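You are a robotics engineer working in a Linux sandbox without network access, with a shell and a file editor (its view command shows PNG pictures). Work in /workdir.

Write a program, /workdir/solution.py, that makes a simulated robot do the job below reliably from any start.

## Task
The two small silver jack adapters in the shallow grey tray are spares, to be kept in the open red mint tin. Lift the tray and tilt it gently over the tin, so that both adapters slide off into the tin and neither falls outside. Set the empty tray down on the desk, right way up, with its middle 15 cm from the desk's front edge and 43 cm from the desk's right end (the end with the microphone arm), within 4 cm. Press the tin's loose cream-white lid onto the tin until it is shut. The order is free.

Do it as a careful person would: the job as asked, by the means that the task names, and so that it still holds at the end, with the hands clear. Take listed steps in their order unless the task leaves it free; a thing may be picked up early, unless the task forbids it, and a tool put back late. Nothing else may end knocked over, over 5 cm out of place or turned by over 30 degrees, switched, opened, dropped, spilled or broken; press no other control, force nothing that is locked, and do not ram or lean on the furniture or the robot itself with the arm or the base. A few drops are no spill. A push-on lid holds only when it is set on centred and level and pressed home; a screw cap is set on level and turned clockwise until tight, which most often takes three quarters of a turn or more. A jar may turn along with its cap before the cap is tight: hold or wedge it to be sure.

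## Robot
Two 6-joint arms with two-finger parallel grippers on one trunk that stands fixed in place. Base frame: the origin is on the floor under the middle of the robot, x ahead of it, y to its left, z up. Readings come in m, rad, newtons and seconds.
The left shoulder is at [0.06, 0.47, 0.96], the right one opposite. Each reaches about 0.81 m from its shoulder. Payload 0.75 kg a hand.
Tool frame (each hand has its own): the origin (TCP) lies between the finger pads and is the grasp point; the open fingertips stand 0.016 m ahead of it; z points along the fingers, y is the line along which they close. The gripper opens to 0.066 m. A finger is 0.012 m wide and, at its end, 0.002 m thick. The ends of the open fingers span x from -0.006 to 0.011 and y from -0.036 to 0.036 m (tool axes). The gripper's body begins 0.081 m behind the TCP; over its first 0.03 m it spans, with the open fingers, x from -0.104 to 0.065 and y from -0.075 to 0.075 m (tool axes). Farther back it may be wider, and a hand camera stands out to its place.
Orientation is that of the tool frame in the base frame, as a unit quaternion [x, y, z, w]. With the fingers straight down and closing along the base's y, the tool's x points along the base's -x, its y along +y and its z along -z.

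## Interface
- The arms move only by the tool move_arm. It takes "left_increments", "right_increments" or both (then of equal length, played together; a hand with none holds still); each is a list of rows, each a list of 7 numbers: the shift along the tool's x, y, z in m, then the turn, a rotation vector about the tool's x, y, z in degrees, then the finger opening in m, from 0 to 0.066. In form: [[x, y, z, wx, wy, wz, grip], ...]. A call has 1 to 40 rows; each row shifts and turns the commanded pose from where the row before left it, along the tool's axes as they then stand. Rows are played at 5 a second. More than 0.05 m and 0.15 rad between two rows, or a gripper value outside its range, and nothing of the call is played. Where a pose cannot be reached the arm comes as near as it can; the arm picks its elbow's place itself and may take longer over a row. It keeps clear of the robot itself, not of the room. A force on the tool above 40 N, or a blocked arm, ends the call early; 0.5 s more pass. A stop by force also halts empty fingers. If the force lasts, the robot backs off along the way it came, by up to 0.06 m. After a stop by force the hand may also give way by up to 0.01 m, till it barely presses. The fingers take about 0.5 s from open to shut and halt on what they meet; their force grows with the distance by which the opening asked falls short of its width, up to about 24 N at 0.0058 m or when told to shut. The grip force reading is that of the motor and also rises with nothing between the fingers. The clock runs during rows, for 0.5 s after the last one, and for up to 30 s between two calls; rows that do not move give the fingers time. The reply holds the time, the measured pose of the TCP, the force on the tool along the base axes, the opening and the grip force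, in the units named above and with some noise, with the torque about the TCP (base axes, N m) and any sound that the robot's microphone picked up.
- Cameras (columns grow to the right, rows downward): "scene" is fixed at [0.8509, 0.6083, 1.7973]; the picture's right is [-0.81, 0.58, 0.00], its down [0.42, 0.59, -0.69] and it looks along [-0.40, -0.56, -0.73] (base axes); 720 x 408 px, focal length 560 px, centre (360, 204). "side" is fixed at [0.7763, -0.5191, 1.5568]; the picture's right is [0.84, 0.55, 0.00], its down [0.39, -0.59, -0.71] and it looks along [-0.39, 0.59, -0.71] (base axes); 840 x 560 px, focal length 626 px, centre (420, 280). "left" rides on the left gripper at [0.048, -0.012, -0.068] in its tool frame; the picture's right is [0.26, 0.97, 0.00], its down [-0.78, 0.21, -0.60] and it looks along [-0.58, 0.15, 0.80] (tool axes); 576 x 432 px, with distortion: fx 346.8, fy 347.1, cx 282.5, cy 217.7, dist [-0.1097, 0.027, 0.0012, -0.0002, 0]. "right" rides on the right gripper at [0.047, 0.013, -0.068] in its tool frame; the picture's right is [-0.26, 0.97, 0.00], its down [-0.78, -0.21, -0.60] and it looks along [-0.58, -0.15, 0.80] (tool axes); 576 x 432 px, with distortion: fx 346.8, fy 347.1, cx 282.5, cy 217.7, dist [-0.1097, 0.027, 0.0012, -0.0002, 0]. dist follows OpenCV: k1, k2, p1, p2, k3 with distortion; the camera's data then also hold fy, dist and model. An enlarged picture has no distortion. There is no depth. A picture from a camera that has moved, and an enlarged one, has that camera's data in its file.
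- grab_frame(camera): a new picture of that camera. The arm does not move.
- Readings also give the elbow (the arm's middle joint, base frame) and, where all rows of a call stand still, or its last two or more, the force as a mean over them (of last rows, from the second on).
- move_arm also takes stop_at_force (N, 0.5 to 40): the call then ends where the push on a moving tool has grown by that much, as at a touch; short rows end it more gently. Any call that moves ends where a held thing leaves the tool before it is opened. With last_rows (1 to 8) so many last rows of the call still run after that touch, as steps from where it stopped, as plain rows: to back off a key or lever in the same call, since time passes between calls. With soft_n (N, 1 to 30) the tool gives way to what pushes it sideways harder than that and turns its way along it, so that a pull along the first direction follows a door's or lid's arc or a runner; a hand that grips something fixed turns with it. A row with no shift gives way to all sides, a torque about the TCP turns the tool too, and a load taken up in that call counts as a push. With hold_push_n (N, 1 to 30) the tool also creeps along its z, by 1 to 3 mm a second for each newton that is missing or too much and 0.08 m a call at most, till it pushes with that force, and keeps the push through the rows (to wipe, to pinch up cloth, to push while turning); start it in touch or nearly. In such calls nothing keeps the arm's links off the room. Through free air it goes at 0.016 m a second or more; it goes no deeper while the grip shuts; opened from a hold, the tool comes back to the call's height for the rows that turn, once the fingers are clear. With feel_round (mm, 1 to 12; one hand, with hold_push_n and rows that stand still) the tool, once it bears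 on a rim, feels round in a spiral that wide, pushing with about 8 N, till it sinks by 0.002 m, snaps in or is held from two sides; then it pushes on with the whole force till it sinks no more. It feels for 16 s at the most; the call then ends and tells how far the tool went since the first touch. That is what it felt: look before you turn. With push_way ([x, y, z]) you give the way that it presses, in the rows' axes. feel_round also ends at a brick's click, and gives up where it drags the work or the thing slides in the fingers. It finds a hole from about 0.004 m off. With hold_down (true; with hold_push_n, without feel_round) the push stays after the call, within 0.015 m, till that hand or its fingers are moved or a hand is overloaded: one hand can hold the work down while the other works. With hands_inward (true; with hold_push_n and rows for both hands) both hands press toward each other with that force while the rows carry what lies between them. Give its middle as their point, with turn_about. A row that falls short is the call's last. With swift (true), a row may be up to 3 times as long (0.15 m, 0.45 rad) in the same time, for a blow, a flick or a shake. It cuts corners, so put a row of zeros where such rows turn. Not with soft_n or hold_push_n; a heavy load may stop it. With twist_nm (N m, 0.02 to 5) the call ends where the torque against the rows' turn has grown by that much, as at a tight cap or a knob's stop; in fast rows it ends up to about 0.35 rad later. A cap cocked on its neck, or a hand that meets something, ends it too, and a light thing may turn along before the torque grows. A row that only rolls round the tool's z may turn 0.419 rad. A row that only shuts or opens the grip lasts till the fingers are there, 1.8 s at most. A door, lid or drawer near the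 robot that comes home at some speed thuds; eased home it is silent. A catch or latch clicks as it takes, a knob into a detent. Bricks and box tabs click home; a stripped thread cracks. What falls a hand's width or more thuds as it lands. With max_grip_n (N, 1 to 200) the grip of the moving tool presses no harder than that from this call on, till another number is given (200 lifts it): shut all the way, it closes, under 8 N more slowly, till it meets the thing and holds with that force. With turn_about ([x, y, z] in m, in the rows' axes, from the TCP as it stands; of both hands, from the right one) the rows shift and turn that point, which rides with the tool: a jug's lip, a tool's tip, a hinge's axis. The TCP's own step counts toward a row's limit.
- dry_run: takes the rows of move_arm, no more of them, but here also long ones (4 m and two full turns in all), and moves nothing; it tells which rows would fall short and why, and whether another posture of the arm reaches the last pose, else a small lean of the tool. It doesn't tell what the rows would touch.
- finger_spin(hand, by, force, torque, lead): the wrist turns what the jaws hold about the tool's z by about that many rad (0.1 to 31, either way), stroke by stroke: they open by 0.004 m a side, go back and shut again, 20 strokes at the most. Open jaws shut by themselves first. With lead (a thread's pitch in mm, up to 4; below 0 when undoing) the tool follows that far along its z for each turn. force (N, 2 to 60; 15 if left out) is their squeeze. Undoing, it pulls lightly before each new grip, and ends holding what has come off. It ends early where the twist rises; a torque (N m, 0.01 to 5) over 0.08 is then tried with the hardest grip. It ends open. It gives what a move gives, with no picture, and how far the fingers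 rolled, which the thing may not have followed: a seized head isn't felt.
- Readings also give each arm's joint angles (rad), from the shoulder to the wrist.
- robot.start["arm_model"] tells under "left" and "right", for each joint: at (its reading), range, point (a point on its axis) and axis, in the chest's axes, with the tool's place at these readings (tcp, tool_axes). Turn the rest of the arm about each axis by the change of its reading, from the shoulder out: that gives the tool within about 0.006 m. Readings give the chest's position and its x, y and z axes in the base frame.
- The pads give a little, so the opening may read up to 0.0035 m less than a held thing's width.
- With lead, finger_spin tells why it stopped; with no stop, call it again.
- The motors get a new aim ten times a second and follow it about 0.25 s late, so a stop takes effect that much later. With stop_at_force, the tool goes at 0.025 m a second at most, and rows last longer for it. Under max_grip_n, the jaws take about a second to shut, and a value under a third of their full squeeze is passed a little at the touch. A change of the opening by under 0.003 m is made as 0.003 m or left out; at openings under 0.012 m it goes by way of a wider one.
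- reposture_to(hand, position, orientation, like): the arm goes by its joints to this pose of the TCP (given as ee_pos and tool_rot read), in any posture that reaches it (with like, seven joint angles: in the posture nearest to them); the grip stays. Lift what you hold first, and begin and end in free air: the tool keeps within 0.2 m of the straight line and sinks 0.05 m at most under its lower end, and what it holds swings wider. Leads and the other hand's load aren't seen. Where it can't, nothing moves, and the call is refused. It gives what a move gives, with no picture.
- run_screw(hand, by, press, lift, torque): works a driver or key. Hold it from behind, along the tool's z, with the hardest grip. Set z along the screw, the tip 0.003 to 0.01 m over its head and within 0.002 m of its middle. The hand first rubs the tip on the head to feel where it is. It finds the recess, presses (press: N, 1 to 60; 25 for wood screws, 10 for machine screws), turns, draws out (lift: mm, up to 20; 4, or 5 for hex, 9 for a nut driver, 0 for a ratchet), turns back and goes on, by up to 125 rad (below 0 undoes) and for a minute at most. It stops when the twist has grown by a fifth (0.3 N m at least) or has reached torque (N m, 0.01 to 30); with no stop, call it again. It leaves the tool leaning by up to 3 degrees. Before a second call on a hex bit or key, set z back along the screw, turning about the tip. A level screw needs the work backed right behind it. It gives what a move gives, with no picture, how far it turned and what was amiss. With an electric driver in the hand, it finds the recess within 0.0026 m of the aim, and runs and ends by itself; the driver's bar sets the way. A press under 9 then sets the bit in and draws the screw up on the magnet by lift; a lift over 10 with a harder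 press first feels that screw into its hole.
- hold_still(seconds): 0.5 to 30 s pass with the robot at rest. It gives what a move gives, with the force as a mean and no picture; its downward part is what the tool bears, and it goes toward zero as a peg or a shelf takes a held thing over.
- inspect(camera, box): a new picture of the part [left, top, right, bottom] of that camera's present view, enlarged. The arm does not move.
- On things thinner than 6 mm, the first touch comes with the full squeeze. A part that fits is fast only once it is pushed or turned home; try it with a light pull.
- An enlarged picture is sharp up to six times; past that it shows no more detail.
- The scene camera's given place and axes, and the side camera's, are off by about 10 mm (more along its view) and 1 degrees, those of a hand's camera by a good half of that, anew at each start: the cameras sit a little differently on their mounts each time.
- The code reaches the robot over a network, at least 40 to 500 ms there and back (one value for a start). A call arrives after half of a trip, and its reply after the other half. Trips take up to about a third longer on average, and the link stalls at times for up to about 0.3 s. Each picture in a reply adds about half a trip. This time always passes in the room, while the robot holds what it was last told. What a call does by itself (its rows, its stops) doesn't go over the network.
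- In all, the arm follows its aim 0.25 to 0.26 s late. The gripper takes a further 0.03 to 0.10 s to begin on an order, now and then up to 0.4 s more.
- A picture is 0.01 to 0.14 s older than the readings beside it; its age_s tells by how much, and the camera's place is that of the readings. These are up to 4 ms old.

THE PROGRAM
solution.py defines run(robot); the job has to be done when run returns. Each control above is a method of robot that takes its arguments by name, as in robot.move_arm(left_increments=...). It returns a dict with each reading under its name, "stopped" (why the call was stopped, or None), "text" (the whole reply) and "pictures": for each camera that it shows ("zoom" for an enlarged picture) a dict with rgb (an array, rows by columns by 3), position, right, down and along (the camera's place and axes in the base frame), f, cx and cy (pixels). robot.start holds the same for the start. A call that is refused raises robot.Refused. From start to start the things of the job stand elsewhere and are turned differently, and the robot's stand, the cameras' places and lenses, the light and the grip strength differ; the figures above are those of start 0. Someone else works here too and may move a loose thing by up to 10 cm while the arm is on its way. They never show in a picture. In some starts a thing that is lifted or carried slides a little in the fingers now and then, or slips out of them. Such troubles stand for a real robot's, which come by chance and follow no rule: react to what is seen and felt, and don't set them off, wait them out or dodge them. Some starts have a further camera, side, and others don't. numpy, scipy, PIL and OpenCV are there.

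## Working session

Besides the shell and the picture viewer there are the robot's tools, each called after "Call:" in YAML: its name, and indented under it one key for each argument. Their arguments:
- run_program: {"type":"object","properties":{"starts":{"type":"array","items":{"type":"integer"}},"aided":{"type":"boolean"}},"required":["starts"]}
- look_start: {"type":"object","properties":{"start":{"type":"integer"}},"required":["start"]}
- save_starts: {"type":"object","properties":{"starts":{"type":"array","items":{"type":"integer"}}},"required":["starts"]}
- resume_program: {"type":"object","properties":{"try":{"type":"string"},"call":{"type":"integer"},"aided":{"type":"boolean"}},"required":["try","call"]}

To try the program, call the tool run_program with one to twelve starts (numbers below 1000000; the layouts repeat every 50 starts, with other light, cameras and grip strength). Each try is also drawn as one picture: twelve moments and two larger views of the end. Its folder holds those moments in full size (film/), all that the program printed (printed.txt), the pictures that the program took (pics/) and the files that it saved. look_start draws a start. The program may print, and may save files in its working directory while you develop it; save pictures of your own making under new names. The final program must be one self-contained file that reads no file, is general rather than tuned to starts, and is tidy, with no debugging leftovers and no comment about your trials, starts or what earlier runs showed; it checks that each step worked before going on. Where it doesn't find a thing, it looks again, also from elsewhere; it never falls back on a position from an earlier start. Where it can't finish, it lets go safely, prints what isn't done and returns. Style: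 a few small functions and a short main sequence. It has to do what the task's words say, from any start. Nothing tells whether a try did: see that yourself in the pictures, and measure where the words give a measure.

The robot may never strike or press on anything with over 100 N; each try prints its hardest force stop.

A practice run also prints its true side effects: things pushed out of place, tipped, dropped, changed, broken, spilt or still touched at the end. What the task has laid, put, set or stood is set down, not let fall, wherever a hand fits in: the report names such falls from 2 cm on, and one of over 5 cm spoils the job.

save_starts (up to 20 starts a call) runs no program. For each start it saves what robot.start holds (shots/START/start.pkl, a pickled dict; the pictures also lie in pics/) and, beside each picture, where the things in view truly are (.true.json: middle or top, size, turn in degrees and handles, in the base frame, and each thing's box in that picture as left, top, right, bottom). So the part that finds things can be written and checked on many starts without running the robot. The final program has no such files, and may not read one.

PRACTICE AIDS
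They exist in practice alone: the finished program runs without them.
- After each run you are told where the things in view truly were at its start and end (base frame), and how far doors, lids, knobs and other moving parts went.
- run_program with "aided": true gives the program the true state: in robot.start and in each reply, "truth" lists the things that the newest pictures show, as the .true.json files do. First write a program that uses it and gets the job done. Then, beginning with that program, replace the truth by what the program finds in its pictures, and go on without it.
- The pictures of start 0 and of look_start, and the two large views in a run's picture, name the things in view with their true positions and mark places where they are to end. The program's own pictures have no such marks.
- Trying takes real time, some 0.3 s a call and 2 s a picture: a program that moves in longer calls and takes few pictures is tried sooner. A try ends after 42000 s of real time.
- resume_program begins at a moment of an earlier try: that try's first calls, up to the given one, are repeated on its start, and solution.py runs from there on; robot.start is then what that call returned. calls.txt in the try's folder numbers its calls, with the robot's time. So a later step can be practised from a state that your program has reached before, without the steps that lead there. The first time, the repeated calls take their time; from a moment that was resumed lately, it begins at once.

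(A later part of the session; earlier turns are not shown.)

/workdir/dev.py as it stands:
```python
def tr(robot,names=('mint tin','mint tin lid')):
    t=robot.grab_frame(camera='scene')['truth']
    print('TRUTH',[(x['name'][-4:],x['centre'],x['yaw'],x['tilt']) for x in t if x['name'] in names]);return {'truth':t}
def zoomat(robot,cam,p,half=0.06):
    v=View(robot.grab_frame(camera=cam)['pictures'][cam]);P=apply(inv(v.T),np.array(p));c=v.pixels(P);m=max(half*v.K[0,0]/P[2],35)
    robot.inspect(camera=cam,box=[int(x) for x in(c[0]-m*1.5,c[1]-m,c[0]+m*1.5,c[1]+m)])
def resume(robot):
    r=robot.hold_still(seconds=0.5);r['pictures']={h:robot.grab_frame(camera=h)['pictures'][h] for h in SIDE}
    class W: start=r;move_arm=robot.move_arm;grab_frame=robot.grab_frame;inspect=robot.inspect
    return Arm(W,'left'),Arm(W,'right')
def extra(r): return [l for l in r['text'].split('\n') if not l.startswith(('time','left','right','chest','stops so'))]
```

Call:
run_program:
  starts: [32,35,37,8,20,28,18,1]
  aided: true

```text
start 32: the program ran to its end; ended at 164 s after 100 calls; force stops 0; side effects: none; picture: runs/047_start32/film.png
truly, at the start (base frame, m): badge blank tray middle [0.5, -0.13, 0.807], turned -90.0 degrees; mint tin middle [0.406, 0.085, 0.835], turned 125.0 degrees; jack adapter middle [0.5, -0.146, 0.809], turned -90.0 degrees; jack adapter middle [0.509, -0.121, 0.809], turned -90.0 degrees; studio desk top [0.52, 0.04, 0.8], turned -90.0 degrees; microphone boom middle [0.522, -0.286, 1.223], turned to 45.0 degrees (shut -5.0, open 45.0); mint tin lid middle [0.5, 0.15, 0.806], turned -90.0 degrees
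truly, at the end (base frame, m): badge blank tray middle [0.5, -0.13, 0.807], turned -90.0 degrees; mint tin middle [0.406, 0.085, 0.835], turned 125.0 degrees; jack adapter middle [0.5, -0.146, 0.809], turned -90.0 degrees; jack adapter middle [0.509, -0.121, 0.809], turned -90.0 degrees; studio desk top [0.52, 0.04, 0.8], turned -90.0 degrees; headphones middle [0.521, 0.394, 0.842], turned -70.0 degrees; microphone arm middle [0.394, -0.579, 0.965], turned to -20.0 degrees (shut -20.0, open 80.0); mint tin lid middle [0.5, 0.15, 0.806], turned -90.0 degrees; computer mouse middle [0.44, -0.43, 0.679], turned -98.0 degrees; microphone boom middle [0.522, -0.286, 1.223], turned to 45.0 degrees (shut -5.0, open 45.0); headphone lead middle [0.496, 0.573, 0.808]; computer keyboard middle [0.409, 0.12, 0.667], turned -90.0 degrees
truly, parts that move: microphone boom turns from -5 (shut) to 45 (open) degrees: 45 at the start, 45 to 45 on the way, 45 at the end; microphone arm turns from -20 (shut) to 80 (open) degrees: -20 at the start, -20 to -20 on the way, -20 at the end; function key slides from 0 (shut) to 2 (open) mm: -0 at the start, -0 to -0 on the way, -0 at the end; space bar slides from 0 (shut) to 2 (open) mm: -0 at the start, -0 to -0 on the way, -0 at the end; left alt key slides from 0 (shut) to 2 (open) mm: -0 at the start, -0 to -0 on the way, -0 at the end; left control key slides from 0 (shut) to 2 (open) mm: -0 at the start, -0 to -0 on the way, -0 at the end; right alt key slides from 0 (shut) to 2 (open) mm: -0 at the start, -0 to -0 on the way, -0 at the end; right control key slides from 0 (shut) to 2 (open) mm: -0 at the start, -0 to -0 on the way, -0 at the end
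Trouble: the left camera does not make out its fingers.
Trouble: the left camera does not make out its fingers.
Trouble: the left camera does not make out its fingers.
Trouble: the left camera does not make out its fingers.
Trouble: the left camera does not make out its fingers.
Trouble: the left camera does not make out its fingers.
Trouble: the left camera does not make out its fingers.
Trouble: the left camera does not make out its fingers.
Trouble: the left camera does not make out its fingers.
Trouble: the left camera does not make out its fingers.
Not done: finding the things, pouring the adapters into the tin, setting the tray down at its goal, shutting the tin, putting the tin back, seeing both adapters in the tin.

start 35: the program ran to its end; ended at 733 s after 493 calls; force stops 0; side effects: none; picture: runs/047_start35/film.png
truly, at the start (base frame, m): badge blank tray middle [0.5, -0.18, 0.807], turned -90.0 degrees; mint tin middle [0.412, 0.052, 0.835], turned -95.0 degrees; jack adapter middle [0.5, -0.196, 0.809], turned -90.0 degrees; jack adapter middle [0.509, -0.171, 0.809], turned -90.0 degrees; studio desk top [0.52, -0.01, 0.8], turned -90.0 degrees; microphone boom middle [0.522, -0.336, 1.223], turned to 45.0 degrees (shut -5.0, open 45.0); mint tin lid middle [0.5, 0.1, 0.806], turned -90.0 degrees; headphones middle [0.521, 0.345, 0.842], turned -70.0 degrees
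truly, at the end (base frame, m): badge blank tray middle [0.47, -0.304, 0.807], turned -118.0 degrees; mint tin middle [0.408, 0.049, 0.835], turned -94.0 degrees; jack adapter middle [0.407, 0.045, 0.808], turned 87.0 degrees; jack adapter middle [0.392, 0.052, 0.808], turned 85.0 degrees; studio desk top [0.52, -0.01, 0.8], turned -90.0 degrees; headphones middle [0.521, 0.345, 0.842], turned -70.0 degrees; mint tin lid middle [0.408, 0.049, 0.876], turned -95.0 degrees; right arrow key middle [0.367, -0.091, 0.678], slid to -0.0 (shut 0.0, open 0.002); down arrow key middle [0.367, -0.072, 0.678], slid to -0.0 (shut 0.0, open 0.002); microphone arm middle [0.395, -0.629, 0.965], turned to -20.0 degrees (shut -20.0, open 80.0); up arrow key middle [0.387, -0.072, 0.678], slid to -0.0 (shut 0.0, open 0.002); left arrow key middle [0.367, -0.052, 0.678], slid to -0.0 (shut 0.0, open 0.002); headphone lead middle [0.495, 0.523, 0.808]; microphone boom middle [0.522, -0.336, 1.223], turned to 45.0 degrees (shut -5.0, open 45.0); space bar middle [0.367, 0.11, 0.678], slid to -0.0 (shut 0.0, open 0.002); computer mouse middle [0.44, -0.48, 0.679], turned -98.0 degrees
truly, parts that move: microphone boom turns from -5 (shut) to 45 (open) degrees: 45 at the start, 45 to 45 on the way, 45 at the end; left alt key slides from 0 (shut) to 2 (open) mm: -0 at the start, -0 to -0 on the way, -0 at the end; function key slides from 0 (shut) to 2 (open) mm: -0 at the start, -0 to -0 on the way, -0 at the end; left control key slides from 0 (shut) to 2 (open) mm: -0 at the start, -0 to -0 on the way, -0 at the end; space bar slides from 0 (shut) to 2 (open) mm: -0 at the start, -0 to -0 on the way, -0 at the end; n key slides from 0 (shut) to 2 (open) mm: -0 at the start, -0 to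 -0 on the way, -0 at the end; m key slides from 0 (shut) to 2 (open) mm: -0 at the start, -0 to -0 on the way, -0 at the end; comma key slides from 0 (shut) to 2 (open) mm: -0 at the start, -0 to -0 on the way, -0 at the end
Trouble: the tin is not found.
Trouble: the tin is not found.
The job is done.

start 37: the program ran to its end; ended at 388 s after 335 calls; force stops 0; side effects: none; picture: runs/047_start37/film.png
truly, at the start (base frame, m): badge blank tray middle [0.45, -0.08, 0.807], turned -90.0 degrees; mint tin middle [0.521, 0.104, 0.835], turned -87.0 degrees; jack adapter middle [0.45, -0.096, 0.809], turned -90.0 degrees; jack adapter middle [0.459, -0.071, 0.809], turned -90.0 degrees; studio desk top [0.47, 0.09, 0.8], turned -90.0 degrees; microphone boom middle [0.472, -0.236, 1.223], turned to 45.0 degrees (shut -5.0, open 45.0); mint tin lid middle [0.45, 0.2, 0.806], turned -90.0 degrees; headphones middle [0.471, 0.444, 0.842], turned -70.0 degrees; gate pedal footswitch middle [0.616, -0.092, 0.847], slid to -0.0 (shut 0.0, open 0.004)
truly, at the end (base frame, m): badge blank tray middle [0.428, -0.194, 0.807], turned -112.0 degrees; mint tin middle [0.472, 0.093, 0.835], turned -90.0 degrees; jack adapter middle [0.484, 0.098, 0.808], turned 84.0 degrees; jack adapter middle [0.458, 0.107, 0.826], turned -94.0 degrees; studio desk top [0.47, 0.09, 0.8], turned -90.0 degrees; microphone arm middle [0.344, -0.529, 0.965], turned to -20.0 degrees (shut -20.0, open 80.0); headphones middle [0.471, 0.444, 0.842], turned -70.0 degrees; mint tin lid middle [0.472, 0.093, 0.876], turned -87.0 degrees; computer mouse middle [0.39, -0.38, 0.679], turned -98.0 degrees; microphone boom middle [0.472, -0.236, 1.223], turned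 to 45.0 degrees (shut -5.0, open 45.0); computer keyboard middle [0.359, 0.17, 0.667], turned -90.0 degrees; vocal microphone lead middle [0.498, -0.558, 0.824]; headphone lead middle [0.446, 0.623, 0.808]
truly, parts that move: microphone boom turns from -5 (shut) to 45 (open) degrees: 45 at the start, 45 to 45 on the way, 45 at the end; gate pedal footswitch slides from 0 (shut) to 4 (open) mm: -0 at the start, -0 to -0 on the way, -0 at the end; microphone arm turns from -20 (shut) to 80 (open) degrees: -20 at the start, -20 to -20 on the way, -20 at the end; space bar slides from 0 (shut) to 2 (open) mm: -0 at the start, -0 to -0 on the way, -0 at the end; n key slides from 0 (shut) to 2 (open) mm: -0 at the start, -0 to -0 on the way, -0 at the end; m key slides from 0 (shut) to 2 (open) mm: -0 at the start, -0 to -0 on the way, -0 at the end; b key slides from 0 (shut) to 2 (open) mm: -0 at the start, -0 to -0 on the way, -0 at the end; comma key slides from 0 (shut) to 2 (open) mm: -0 at the start, -0 to -0 on the way, -0 at the end
Trouble: the tin is not seen where it should be.
The job is done.

start 8: the program ran to its end; ended at 527 s after 315 calls; force stops 0; side effects: none; picture: runs/047_start8/film.png
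truly, at the start (base frame, m): badge blank tray middle [0.4, -0.13, 0.807], turned -90.0 degrees; mint tin middle [0.53, 0.101, 0.835], turned 176.0 degrees; jack adapter middle [0.4, -0.146, 0.809], turned -90.0 degrees; jack adapter middle [0.409, -0.121, 0.809], turned -90.0 degrees; studio desk top [0.42, 0.04, 0.8], turned -90.0 degrees; microphone boom middle [0.422, -0.286, 1.223], turned to 45.0 degrees (shut -5.0, open 45.0); mint tin lid middle [0.4, 0.15, 0.806], turned -90.0 degrees; gate pedal footswitch middle [0.566, -0.142, 0.847], slid to -0.0 (shut 0.0, open 0.004); headphones middle [0.421, 0.395, 0.842], turned -70.0 degrees; chorus pedal footswitch middle [0.596, -0.067, 0.847], slid to -0.0 (shut 0.0, open 0.004); preamp power switch middle [0.632, -0.239, 0.911], turned to 38.0 degrees (shut 0.0, open 38.0); gate pedal middle [0.6, -0.145, 0.82], turned -95.0 degrees
truly, at the end (base frame, m): badge blank tray middle [0.38, -0.226, 0.807], turned -112.0 degrees; mint tin middle [0.534, 0.096, 0.835], turned 176.0 degrees; jack adapter middle [0.527, 0.086, 0.816], turned -170.0 degrees; jack adapter middle [0.532, 0.086, 0.808], turned 162.0 degrees; studio desk top [0.42, 0.04, 0.8], turned -90.0 degrees; headphones middle [0.421, 0.395, 0.842], turned -70.0 degrees; microphone arm middle [0.295, -0.579, 0.965], turned to -20.0 degrees (shut -20.0, open 80.0); microphone boom middle [0.422, -0.286, 1.223], turned to 45.0 degrees (shut -5.0, open 45.0); headphone lead middle [0.395, 0.573, 0.808]; right arrow key middle [0.267, -0.041, 0.678], slid to -0.0 (shut 0.0, open 0.002); mint tin lid middle [0.534, 0.096, 0.876], turned -3.0 degrees; gate pedal footswitch middle [0.566, -0.142, 0.847], slid to -0.0 (shut 0.0, open 0.004); down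 arrow key middle [0.267, -0.022, 0.678], slid to -0.0 (shut 0.0, open 0.002); computer keyboard middle [0.309, 0.12, 0.667], turned -90.0 degrees; left arrow key middle [0.267, -0.002, 0.678], slid to -0.0 (shut 0.0, open 0.002); preamp phantom switch middle [0.632, -0.285, 0.902], turned to -0.0 degrees (shut 0.0, open 38.0)
truly, parts that move: microphone boom turns from -5 (shut) to 45 (open) degrees: 45 at the start, 45 to 45 on the way, 45 at the end; gate pedal footswitch slides from 0 (shut) to 4 (open) mm: -0 at the start, -0 to -0 on the way, -0 at the end; chorus pedal footswitch slides from 0 (shut) to 4 (open) mm: -0 at the start, -0 to -0 on the way, -0 at the end; preamp power switch turns from 0 (shut) to 38 (open) degrees: 38 at the start, 38 to 38 on the way, 38 at the end; microphone arm turns from -20 (shut) to 80 (open) degrees: -20 at the start, -20 to -20 on the way, -20 at the end; monitor controller mono switch turns from 0 (shut) to 38 (open) degrees: -0 at the start, -0 to -0 on the way, -0 at the end; function key slides from 0 (shut) to 2 (open) mm: -0 at the start, -0 to -0 on the way, -0 at the end; left alt key slides from 0 (shut) to 2 (open) mm: -0 at the start, -0 to -0 on the way, -0 at the end
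Trouble: the right arm has stopped in row 1 (right hand): the held thing left the tool; the commanded pose is now the measured one.
The job is done.

start 20: the program ran to its end; ended at 522 s after 388 calls; force stops 0; side effects: none; picture: runs/047_start20/film.png
truly, at the start (base frame, m): badge blank tray middle [0.4, -0.08, 0.807], turned -90.0 degrees; mint tin middle [0.358, 0.068, 0.835], turned -51.0 degrees; jack adapter middle [0.4, -0.096, 0.809], turned -90.0 degrees; jack adapter middle [0.409, -0.071, 0.809], turned -90.0 degrees; studio desk top [0.42, 0.09, 0.8], turned -90.0 degrees; microphone boom middle [0.422, -0.236, 1.223], turned to 45.0 degrees (shut -5.0, open 45.0); mint tin lid middle [0.4, 0.2, 0.806], turned -90.0 degrees; gate pedal footswitch middle [0.566, -0.092, 0.847], slid to -0.0 (shut 0.0, open 0.004); preamp power switch middle [0.632, -0.19, 0.911], turned to 38.0 degrees (shut 0.0, open 38.0); headphones middle [0.421, 0.444, 0.842], turned -70.0 degrees; chorus pedal footswitch middle [0.596, -0.017, 0.847], slid to -0.0 (shut 0.0, open 0.004)
truly, at the end (base frame, m): badge blank tray middle [0.372, -0.209, 0.807], turned -115.0 degrees; mint tin middle [0.357, 0.068, 0.835], turned -52.0 degrees; jack adapter middle [0.351, 0.065, 0.808], turned 140.0 degrees; jack adapter middle [0.346, 0.056, 0.827], turned -32.0 degrees; studio desk top [0.42, 0.09, 0.8], turned -90.0 degrees; headphones middle [0.421, 0.444, 0.842], turned -70.0 degrees; microphone arm middle [0.294, -0.529, 0.965], turned to -20.0 degrees (shut -20.0, open 80.0); mint tin lid middle [0.357, 0.068, 0.876], turned -53.0 degrees; microphone boom middle [0.422, -0.236, 1.223], turned to 45.0 degrees (shut -5.0, open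 45.0); left alt key middle [0.267, 0.307, 0.678], slid to -0.0 (shut 0.0, open 0.002); function key middle [0.267, 0.282, 0.678], slid to -0.0 (shut 0.0, open 0.002); left control key middle [0.267, 0.336, 0.678], slid to -0.0 (shut 0.0, open 0.002); space bar middle [0.267, 0.21, 0.678], slid to -0.0 (shut 0.0, open 0.002); right alt key middle [0.267, 0.134, 0.678], slid to -0.0 (shut 0.0, open 0.002); computer keyboard middle [0.309, 0.17, 0.667], turned -90.0 degrees; right control key middle [0.267, 0.104, 0.678], slid to -0.0 (shut 0.0, open 0.002)
truly, parts that move: microphone boom turns from -5 (shut) to 45 (open) degrees: 45 at the start, 45 to 45 on the way, 45 at the end; gate pedal footswitch slides from 0 (shut) to 4 (open) mm: -0 at the start, -0 to -0 on the way, -0 at the end; preamp power switch turns from 0 (shut) to 38 (open) degrees: 38 at the start, 38 to 38 on the way, 38 at the end; chorus pedal footswitch slides from 0 (shut) to 4 (open) mm: -0 at the start, -0 to -0 on the way, -0 at the end; microphone arm turns from -20 (shut) to 80 (open) degrees: -20 at the start, -20 to -20 on the way, -20 at the end; space bar slides from 0 (shut) to 2 (open) mm: -0 at the start, -0 to -0 on the way, -0 at the end; right alt key slides from 0 (shut) to 2 (open) mm: -0 at the start, -0 to -0 on the way, -0 at the end; function key slides from 0 (shut) to 2 (open) mm: -0 at the start, -0 to -0 on the way, -0 at the end
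Trouble: the right arm has stopped in row 5 (right hand): the held thing left the tool; the commanded pose is now the measured one.
Trouble: the adapters are not both seen in the tin.
Not done: seeing both adapters in the tin.

start 28: the program ran to its end; ended at 416 s after 341 calls; force stops 0; side effects: none; picture: runs/047_start28/film.png
truly, at the start (base frame, m): badge blank tray middle [0.5, -0.13, 0.807], turned -90.0 degrees; mint tin middle [0.595, 0.12, 0.835], turned -8.0 degrees; jack adapter middle [0.5, -0.146, 0.809], turned -90.0 degrees; jack adapter middle [0.509, -0.121, 0.809], turned -90.0 degrees; studio desk top [0.52, 0.04, 0.8], turned -90.0 degrees; microphone boom middle [0.522, -0.286, 1.223], turned to 45.0 degrees (shut -5.0, open 45.0); mint tin lid middle [0.5, 0.15, 0.806], turned -90.0 degrees; headphones middle [0.521, 0.395, 0.842], turned -70.0 degrees
truly, at the end (base frame, m): badge blank tray middle [0.475, -0.248, 0.807], turned -112.0 degrees; mint tin middle [0.655, 0.14, 0.835], turned -7.0 degrees; jack adapter middle [0.657, 0.126, 0.808], turned 174.0 degrees; jack adapter middle [0.658, 0.141, 0.808], turned 164.0 degrees; studio desk top [0.52, 0.04, 0.8], turned -90.0 degrees; headphones middle [0.521, 0.395, 0.842], turned -70.0 degrees; microphone arm middle [0.395, -0.579, 0.965], turned to -20.0 degrees (shut -20.0, open 80.0); microphone boom middle [0.522, -0.286, 1.223], turned to 45.0 degrees (shut -5.0, open 45.0); computer mouse middle [0.44, -0.43, 0.679], turned -98.0 degrees; right arrow key middle [0.367, -0.041, 0.678], slid to -0.0 (shut 0.0, open 0.002); down arrow key middle [0.367, -0.022, 0.678], slid to -0.0 (shut 0.0, open 0.002); up arrow key middle [0.387,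 -0.022, 0.678], slid to -0.0 (shut 0.0, open 0.002); computer keyboard middle [0.409, 0.12, 0.667], turned -90.0 degrees; left arrow key middle [0.367, -0.002, 0.678], slid to -0.0 (shut 0.0, open 0.002); headphone lead middle [0.495, 0.573, 0.808]; semicolon key middle [0.412, 0.089, 0.678], slid to -0.0 (shut 0.0, open 0.002)
truly, parts that move: microphone boom turns from -5 (shut) to 45 (open) degrees: 45 at the start, 45 to 45 on the way, 45 at the end; microphone arm turns from -20 (shut) to 80 (open) degrees: -20 at the start, -20 to -20 on the way, -20 at the end; function key slides from 0 (shut) to 2 (open) mm: -0 at the start, -0 to -0 on the way, -0 at the end; space bar slides from 0 (shut) to 2 (open) mm: -0 at the start, -0 to -0 on the way, -0 at the end; left alt key slides from 0 (shut) to 2 (open) mm: -0 at the start, -0 to -0 on the way, -0 at the end; left control key slides from 0 (shut) to 2 (open) mm: -0 at the start, -0 to -0 on the way, -0 at the end; full stop key slides from 0 (shut) to 2 (open) mm: -0 at the start, -0 to -0 on the way, -0 at the end; right alt key slides from 0 (shut) to 2 (open) mm: -0 at the start, -0 to -0 on the way, -0 at the end
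Trouble: the tin is not seen where it should be.
The job is done.

start 18: the program ran to its end; ended at 445 s after 345 calls; force stops 0; side effects: none; picture: runs/047_start18/film.png
truly, at the start (base frame, m): badge blank tray middle [0.5, -0.13, 0.807], turned -90.0 degrees; mint tin middle [0.422, 0.06, 0.835], turned 8.0 degrees; jack adapter middle [0.5, -0.146, 0.809], turned -90.0 degrees; jack adapter middle [0.509, -0.121, 0.809], turned -90.0 degrees; studio desk top [0.52, 0.04, 0.8], turned -90.0 degrees; microphone boom middle [0.522, -0.286, 1.223], turned to 45.0 degrees (shut -5.0, open 45.0); mint tin lid middle [0.5, 0.15, 0.806], turned -90.0 degrees
truly, at the end (base frame, m): badge blank tray middle [0.479, -0.235, 0.807], turned -111.0 degrees; mint tin middle [0.418, 0.05, 0.835], turned 7.0 degrees; jack adapter middle [0.423, 0.055, 0.808], turned 156.0 degrees; jack adapter middle [0.402, 0.036, 0.827], turned 24.0 degrees; studio desk top [0.52, 0.04, 0.8], turned -90.0 degrees; headphones middle [0.521, 0.395, 0.842], turned -70.0 degrees; mint tin lid middle [0.418, 0.05, 0.876], turned 9.0 degrees; microphone arm middle [0.395, -0.579, 0.965], turned to -20.0 degrees (shut -20.0, open 80.0); space bar middle [0.367, 0.16, 0.678], slid to -0.0 (shut 0.0, open 0.002); microphone boom middle [0.522, -0.286, 1.223], turned to 45.0 degrees (shut -5.0, open 45.0); computer mouse middle [0.44, -0.43, 0.679], turned -98.0 degrees; right arrow key middle [0.367, -0.041, 0.678], slid to -0.0 (shut 0.0, open 0.002); down arrow key middle [0.367, -0.022, 0.678], slid to -0.0 (shut 0.0, open 0.002); right alt key middle [0.367, 0.084, 0.678], slid to -0.0 (shut 0.0, open 0.002); up arrow key middle [0.387, -0.022,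 0.678], slid to -0.0 (shut 0.0, open 0.002); computer keyboard middle [0.409, 0.12, 0.667], turned -90.0 degrees
truly, parts that move: microphone boom turns from -5 (shut) to 45 (open) degrees: 45 at the start, 45 to 45 on the way, 45 at the end; microphone arm turns from -20 (shut) to 80 (open) degrees: -20 at the start, -20 to -20 on the way, -20 at the end; function key slides from 0 (shut) to 2 (open) mm: -0 at the start, -0 to -0 on the way, -0 at the end; space bar slides from 0 (shut) to 2 (open) mm: -0 at the start, -0 to -0 on the way, -0 at the end; left alt key slides from 0 (shut) to 2 (open) mm: -0 at the start, -0 to -0 on the way, -0 at the end; left control key slides from 0 (shut) to 2 (open) mm: -0 at the start, -0 to -0 on the way, -0 at the end; right alt key slides from 0 (shut) to 2 (open) mm: -0 at the start, -0 to -0 on the way, -0 at the end; right control key slides from 0 (shut) to 2 (open) mm: -0 at the start, -0 to -0 on the way, -0 at the end
Trouble: the right arm has stopped in row 5 (right hand): the held thing left the tool; the commanded pose is now the measured one.
The job is done.

start 1: the program ran to its end; ended at 434 s after 380 calls; force stops 0; side effects: none; picture: runs/047_start1/film.png
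truly, at the start (base frame, m): badge blank tray middle [0.5, -0.13, 0.807], turned -90.0 degrees; mint tin middle [0.579, 0.003, 0.835], turned 19.0 degrees; jack adapter middle [0.5, -0.146, 0.809], turned -90.0 degrees; jack adapter middle [0.509, -0.121, 0.809], turned -90.0 degrees; studio desk top [0.52, 0.04, 0.8], turned -90.0 degrees; microphone boom middle [0.522, -0.286, 1.223], turned to 45.0 degrees (shut -5.0, open 45.0); mint tin lid middle [0.5, 0.15, 0.806], turned -90.0 degrees
truly, at the end (base frame, m): badge blank tray middle [0.489, -0.244, 0.807], turned -113.0 degrees; mint tin middle [0.577, 0.01, 0.835], turned 17.0 degrees; jack adapter middle [0.585, 0.012, 0.816], turned -117.0 degrees; jack adapter middle [0.584, 0.012, 0.808], turned 142.0 degrees; studio desk top [0.52, 0.04, 0.8], turned -90.0 degrees; headphones middle [0.521, 0.394, 0.842], turned -70.0 degrees; microphone arm middle [0.394, -0.579, 0.965], turned to -20.0 degrees (shut -20.0, open 80.0); microphone boom middle [0.522, -0.286, 1.223], turned to 45.0 degrees (shut -5.0, open 45.0); computer mouse middle [0.44, -0.43, 0.679], turned -98.0 degrees; right arrow key middle [0.367, -0.041, 0.678], slid to -0.0 (shut 0.0, open 0.002); down arrow key middle [0.367, -0.022, 0.678], slid to -0.0 (shut 0.0, open 0.002); up arrow key middle [0.387, -0.022, 0.678], slid to -0.0 (shut 0.0, open 0.002); left arrow key middle [0.367, -0.002, 0.678], slid to -0.0 (shut 0.0, open 0.002); l key middle [0.412, 0.109, 0.678], slid to -0.0 (shut 0.0, open 0.002); computer keyboard middle [0.409, 0.12, 0.667], turned -90.0 degrees; slash key middle [0.392, 0.084, 0.678], slid to -0.0 (shut 0.0, open 0.002)
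truly, parts that move: microphone boom turns from -5 (shut) to 45 (open) degrees: 45 at the start, 45 to 45 on the way, 45 at the end; microphone arm turns from -20 (shut) to 80 (open) degrees: -20 at the start, -20 to -20 on the way, -20 at the end; function key slides from 0 (shut) to 2 (open) mm: -0 at the start, -0 to -0 on the way, -0 at the end; space bar slides from 0 (shut) to 2 (open) mm: -0 at the start, -0 to -0 on the way, -0 at the end; left alt key slides from 0 (shut) to 2 (open) mm: -0 at the start, -0 to -0 on the way, -0 at the end; left control key slides from 0 (shut) to 2 (open) mm: -0 at the start, -0 to -0 on the way, -0 at the end; right alt key slides from 0 (shut) to 2 (open) mm: -0 at the start, -0 to -0 on the way, -0 at the end; slash key slides from 0 (shut) to 2 (open) mm: -0 at the start, -0 to -0 on the way, -0 at the end
Trouble: the lid is not heard to snap home.
The job is done.
```

```bash
cd /workdir; ls; wc -l src/*; cat mk.sh; grep cal runs/047_start32/trace.txt | cut -c1-200 | head -30
```

```text
brief.sh
cal.pkl
core.py
dev.py
e1.py
ed.py
exp1.py
exp2.py
exp3.py
exp4.py
kin.py
kin0.py
lay.py
lib.py
libdev.py
marks.pkl
mk.sh
moves.txt
new
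pick.py
pics
pours.py
poursim.py
runs
scan.py
sheet.py
shots
show.py
showlog.py
solution.py
src
src_v1
src_v2
src_v3
src_v4
src_v5
src_v6
start0
t1.py
t10.py
t11.py
t12.py
t13.py
t14.py
t15.py
t16.py
t17.py
t18.py
t19.py
t2.py
t20.py
t21.py
t22.py
t23.py
t24.py
t25.py
t26.py
t27.py
t28.py
t29.py
t3.py
t30.py
t31.py
t32.py
t33.py
t34.py
t35.py
t36.py
t37.py
t38.py
t38b.py
t39.py
t4.py
t40.py
t41.py
t42.py
t43.py
t44.py
t45.py
t46.py
t47.py
t48.py
t49.py
t5.py
t50.py
t51.py
t52.py
t53.py
t54.py
t55.py
t56.py
t57.py
t58.py
t59.py
t6.py
t60.py
t61.py
t62.py
t63.py
t64.py
t65.py
t66.py
t67.py
t68.py
t69.py
t7.py
t70.py
t72.py
t73.py
t74.py
t75.py
t76.py
t77.py
t78.py
t79.py
t8.py
t80.py
t81.py
t82.py
t83.py
t84.py
t85.py
t86.py
t87.py
t88.py
t89.py
t9.py
t90.py
t91.py
t92.py
t93.py
t94.py
t95.py
tab.py
trace.txt
v
vis.py
wide.py
  103 src/a_geometry.py
  313 src/b_vision.py
  257 src/c_arm.py
  156 src/d_steps.py
   33 src/dev.py
  370 src/e_job.py
   14 src/exp10.py
   12 src/exp11.py
   38 src/exp12.py
   14 src/exp13.py
    8 src/exp14.py
   13 src/exp5.py
   10 src/exp6.py
   27 src/exp7.py
   28 src/exp8.py
   16 src/exp9.py
   89 src/log.py
  101 src/tmp13.py
 1602 total
#!/bin/bash
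cd /workdir; cat src/[a-z]_*.py > lib.py
if [ -n "$1" ]; then cat lib.py src/dev.py src/$1.py > solution.py; else cp lib.py solution.py; fi
cat lib.py src/dev.py > libdev.py
python3 -c "import solution"
2 #0 cal 0.89
4 #1 cal 0.60
6 #2 cal 0.41
8 #3 cal 0.42
12 #4 cal 0.89
14 #5 cal 0.61
16 #6 cal 0.49
18 #7 cal 0.46
22 #8 cal 0.90
24 #9 cal 0.48
26 #10 cal 0.49
28 #11 cal 0.48
32 #12 cal 0.89
34 #13 cal 0.47
36 #14 cal 0.40
38 #15 cal 0.43
42 #16 cal 0.88
44 #17 cal 0.61
46 #18 cal 0.49
48 #19 cal 0.60
52 #20 cal 0.88
54 #21 cal 0.61
56 #22 cal 0.47
58 #23 cal 0.44
62 #24 cal 0.90
64 #25 cal 0.62
66 #26 cal 0.40
68 #27 cal 0.63
72 #28 cal 0.88
74 #29 cal 0.61
```

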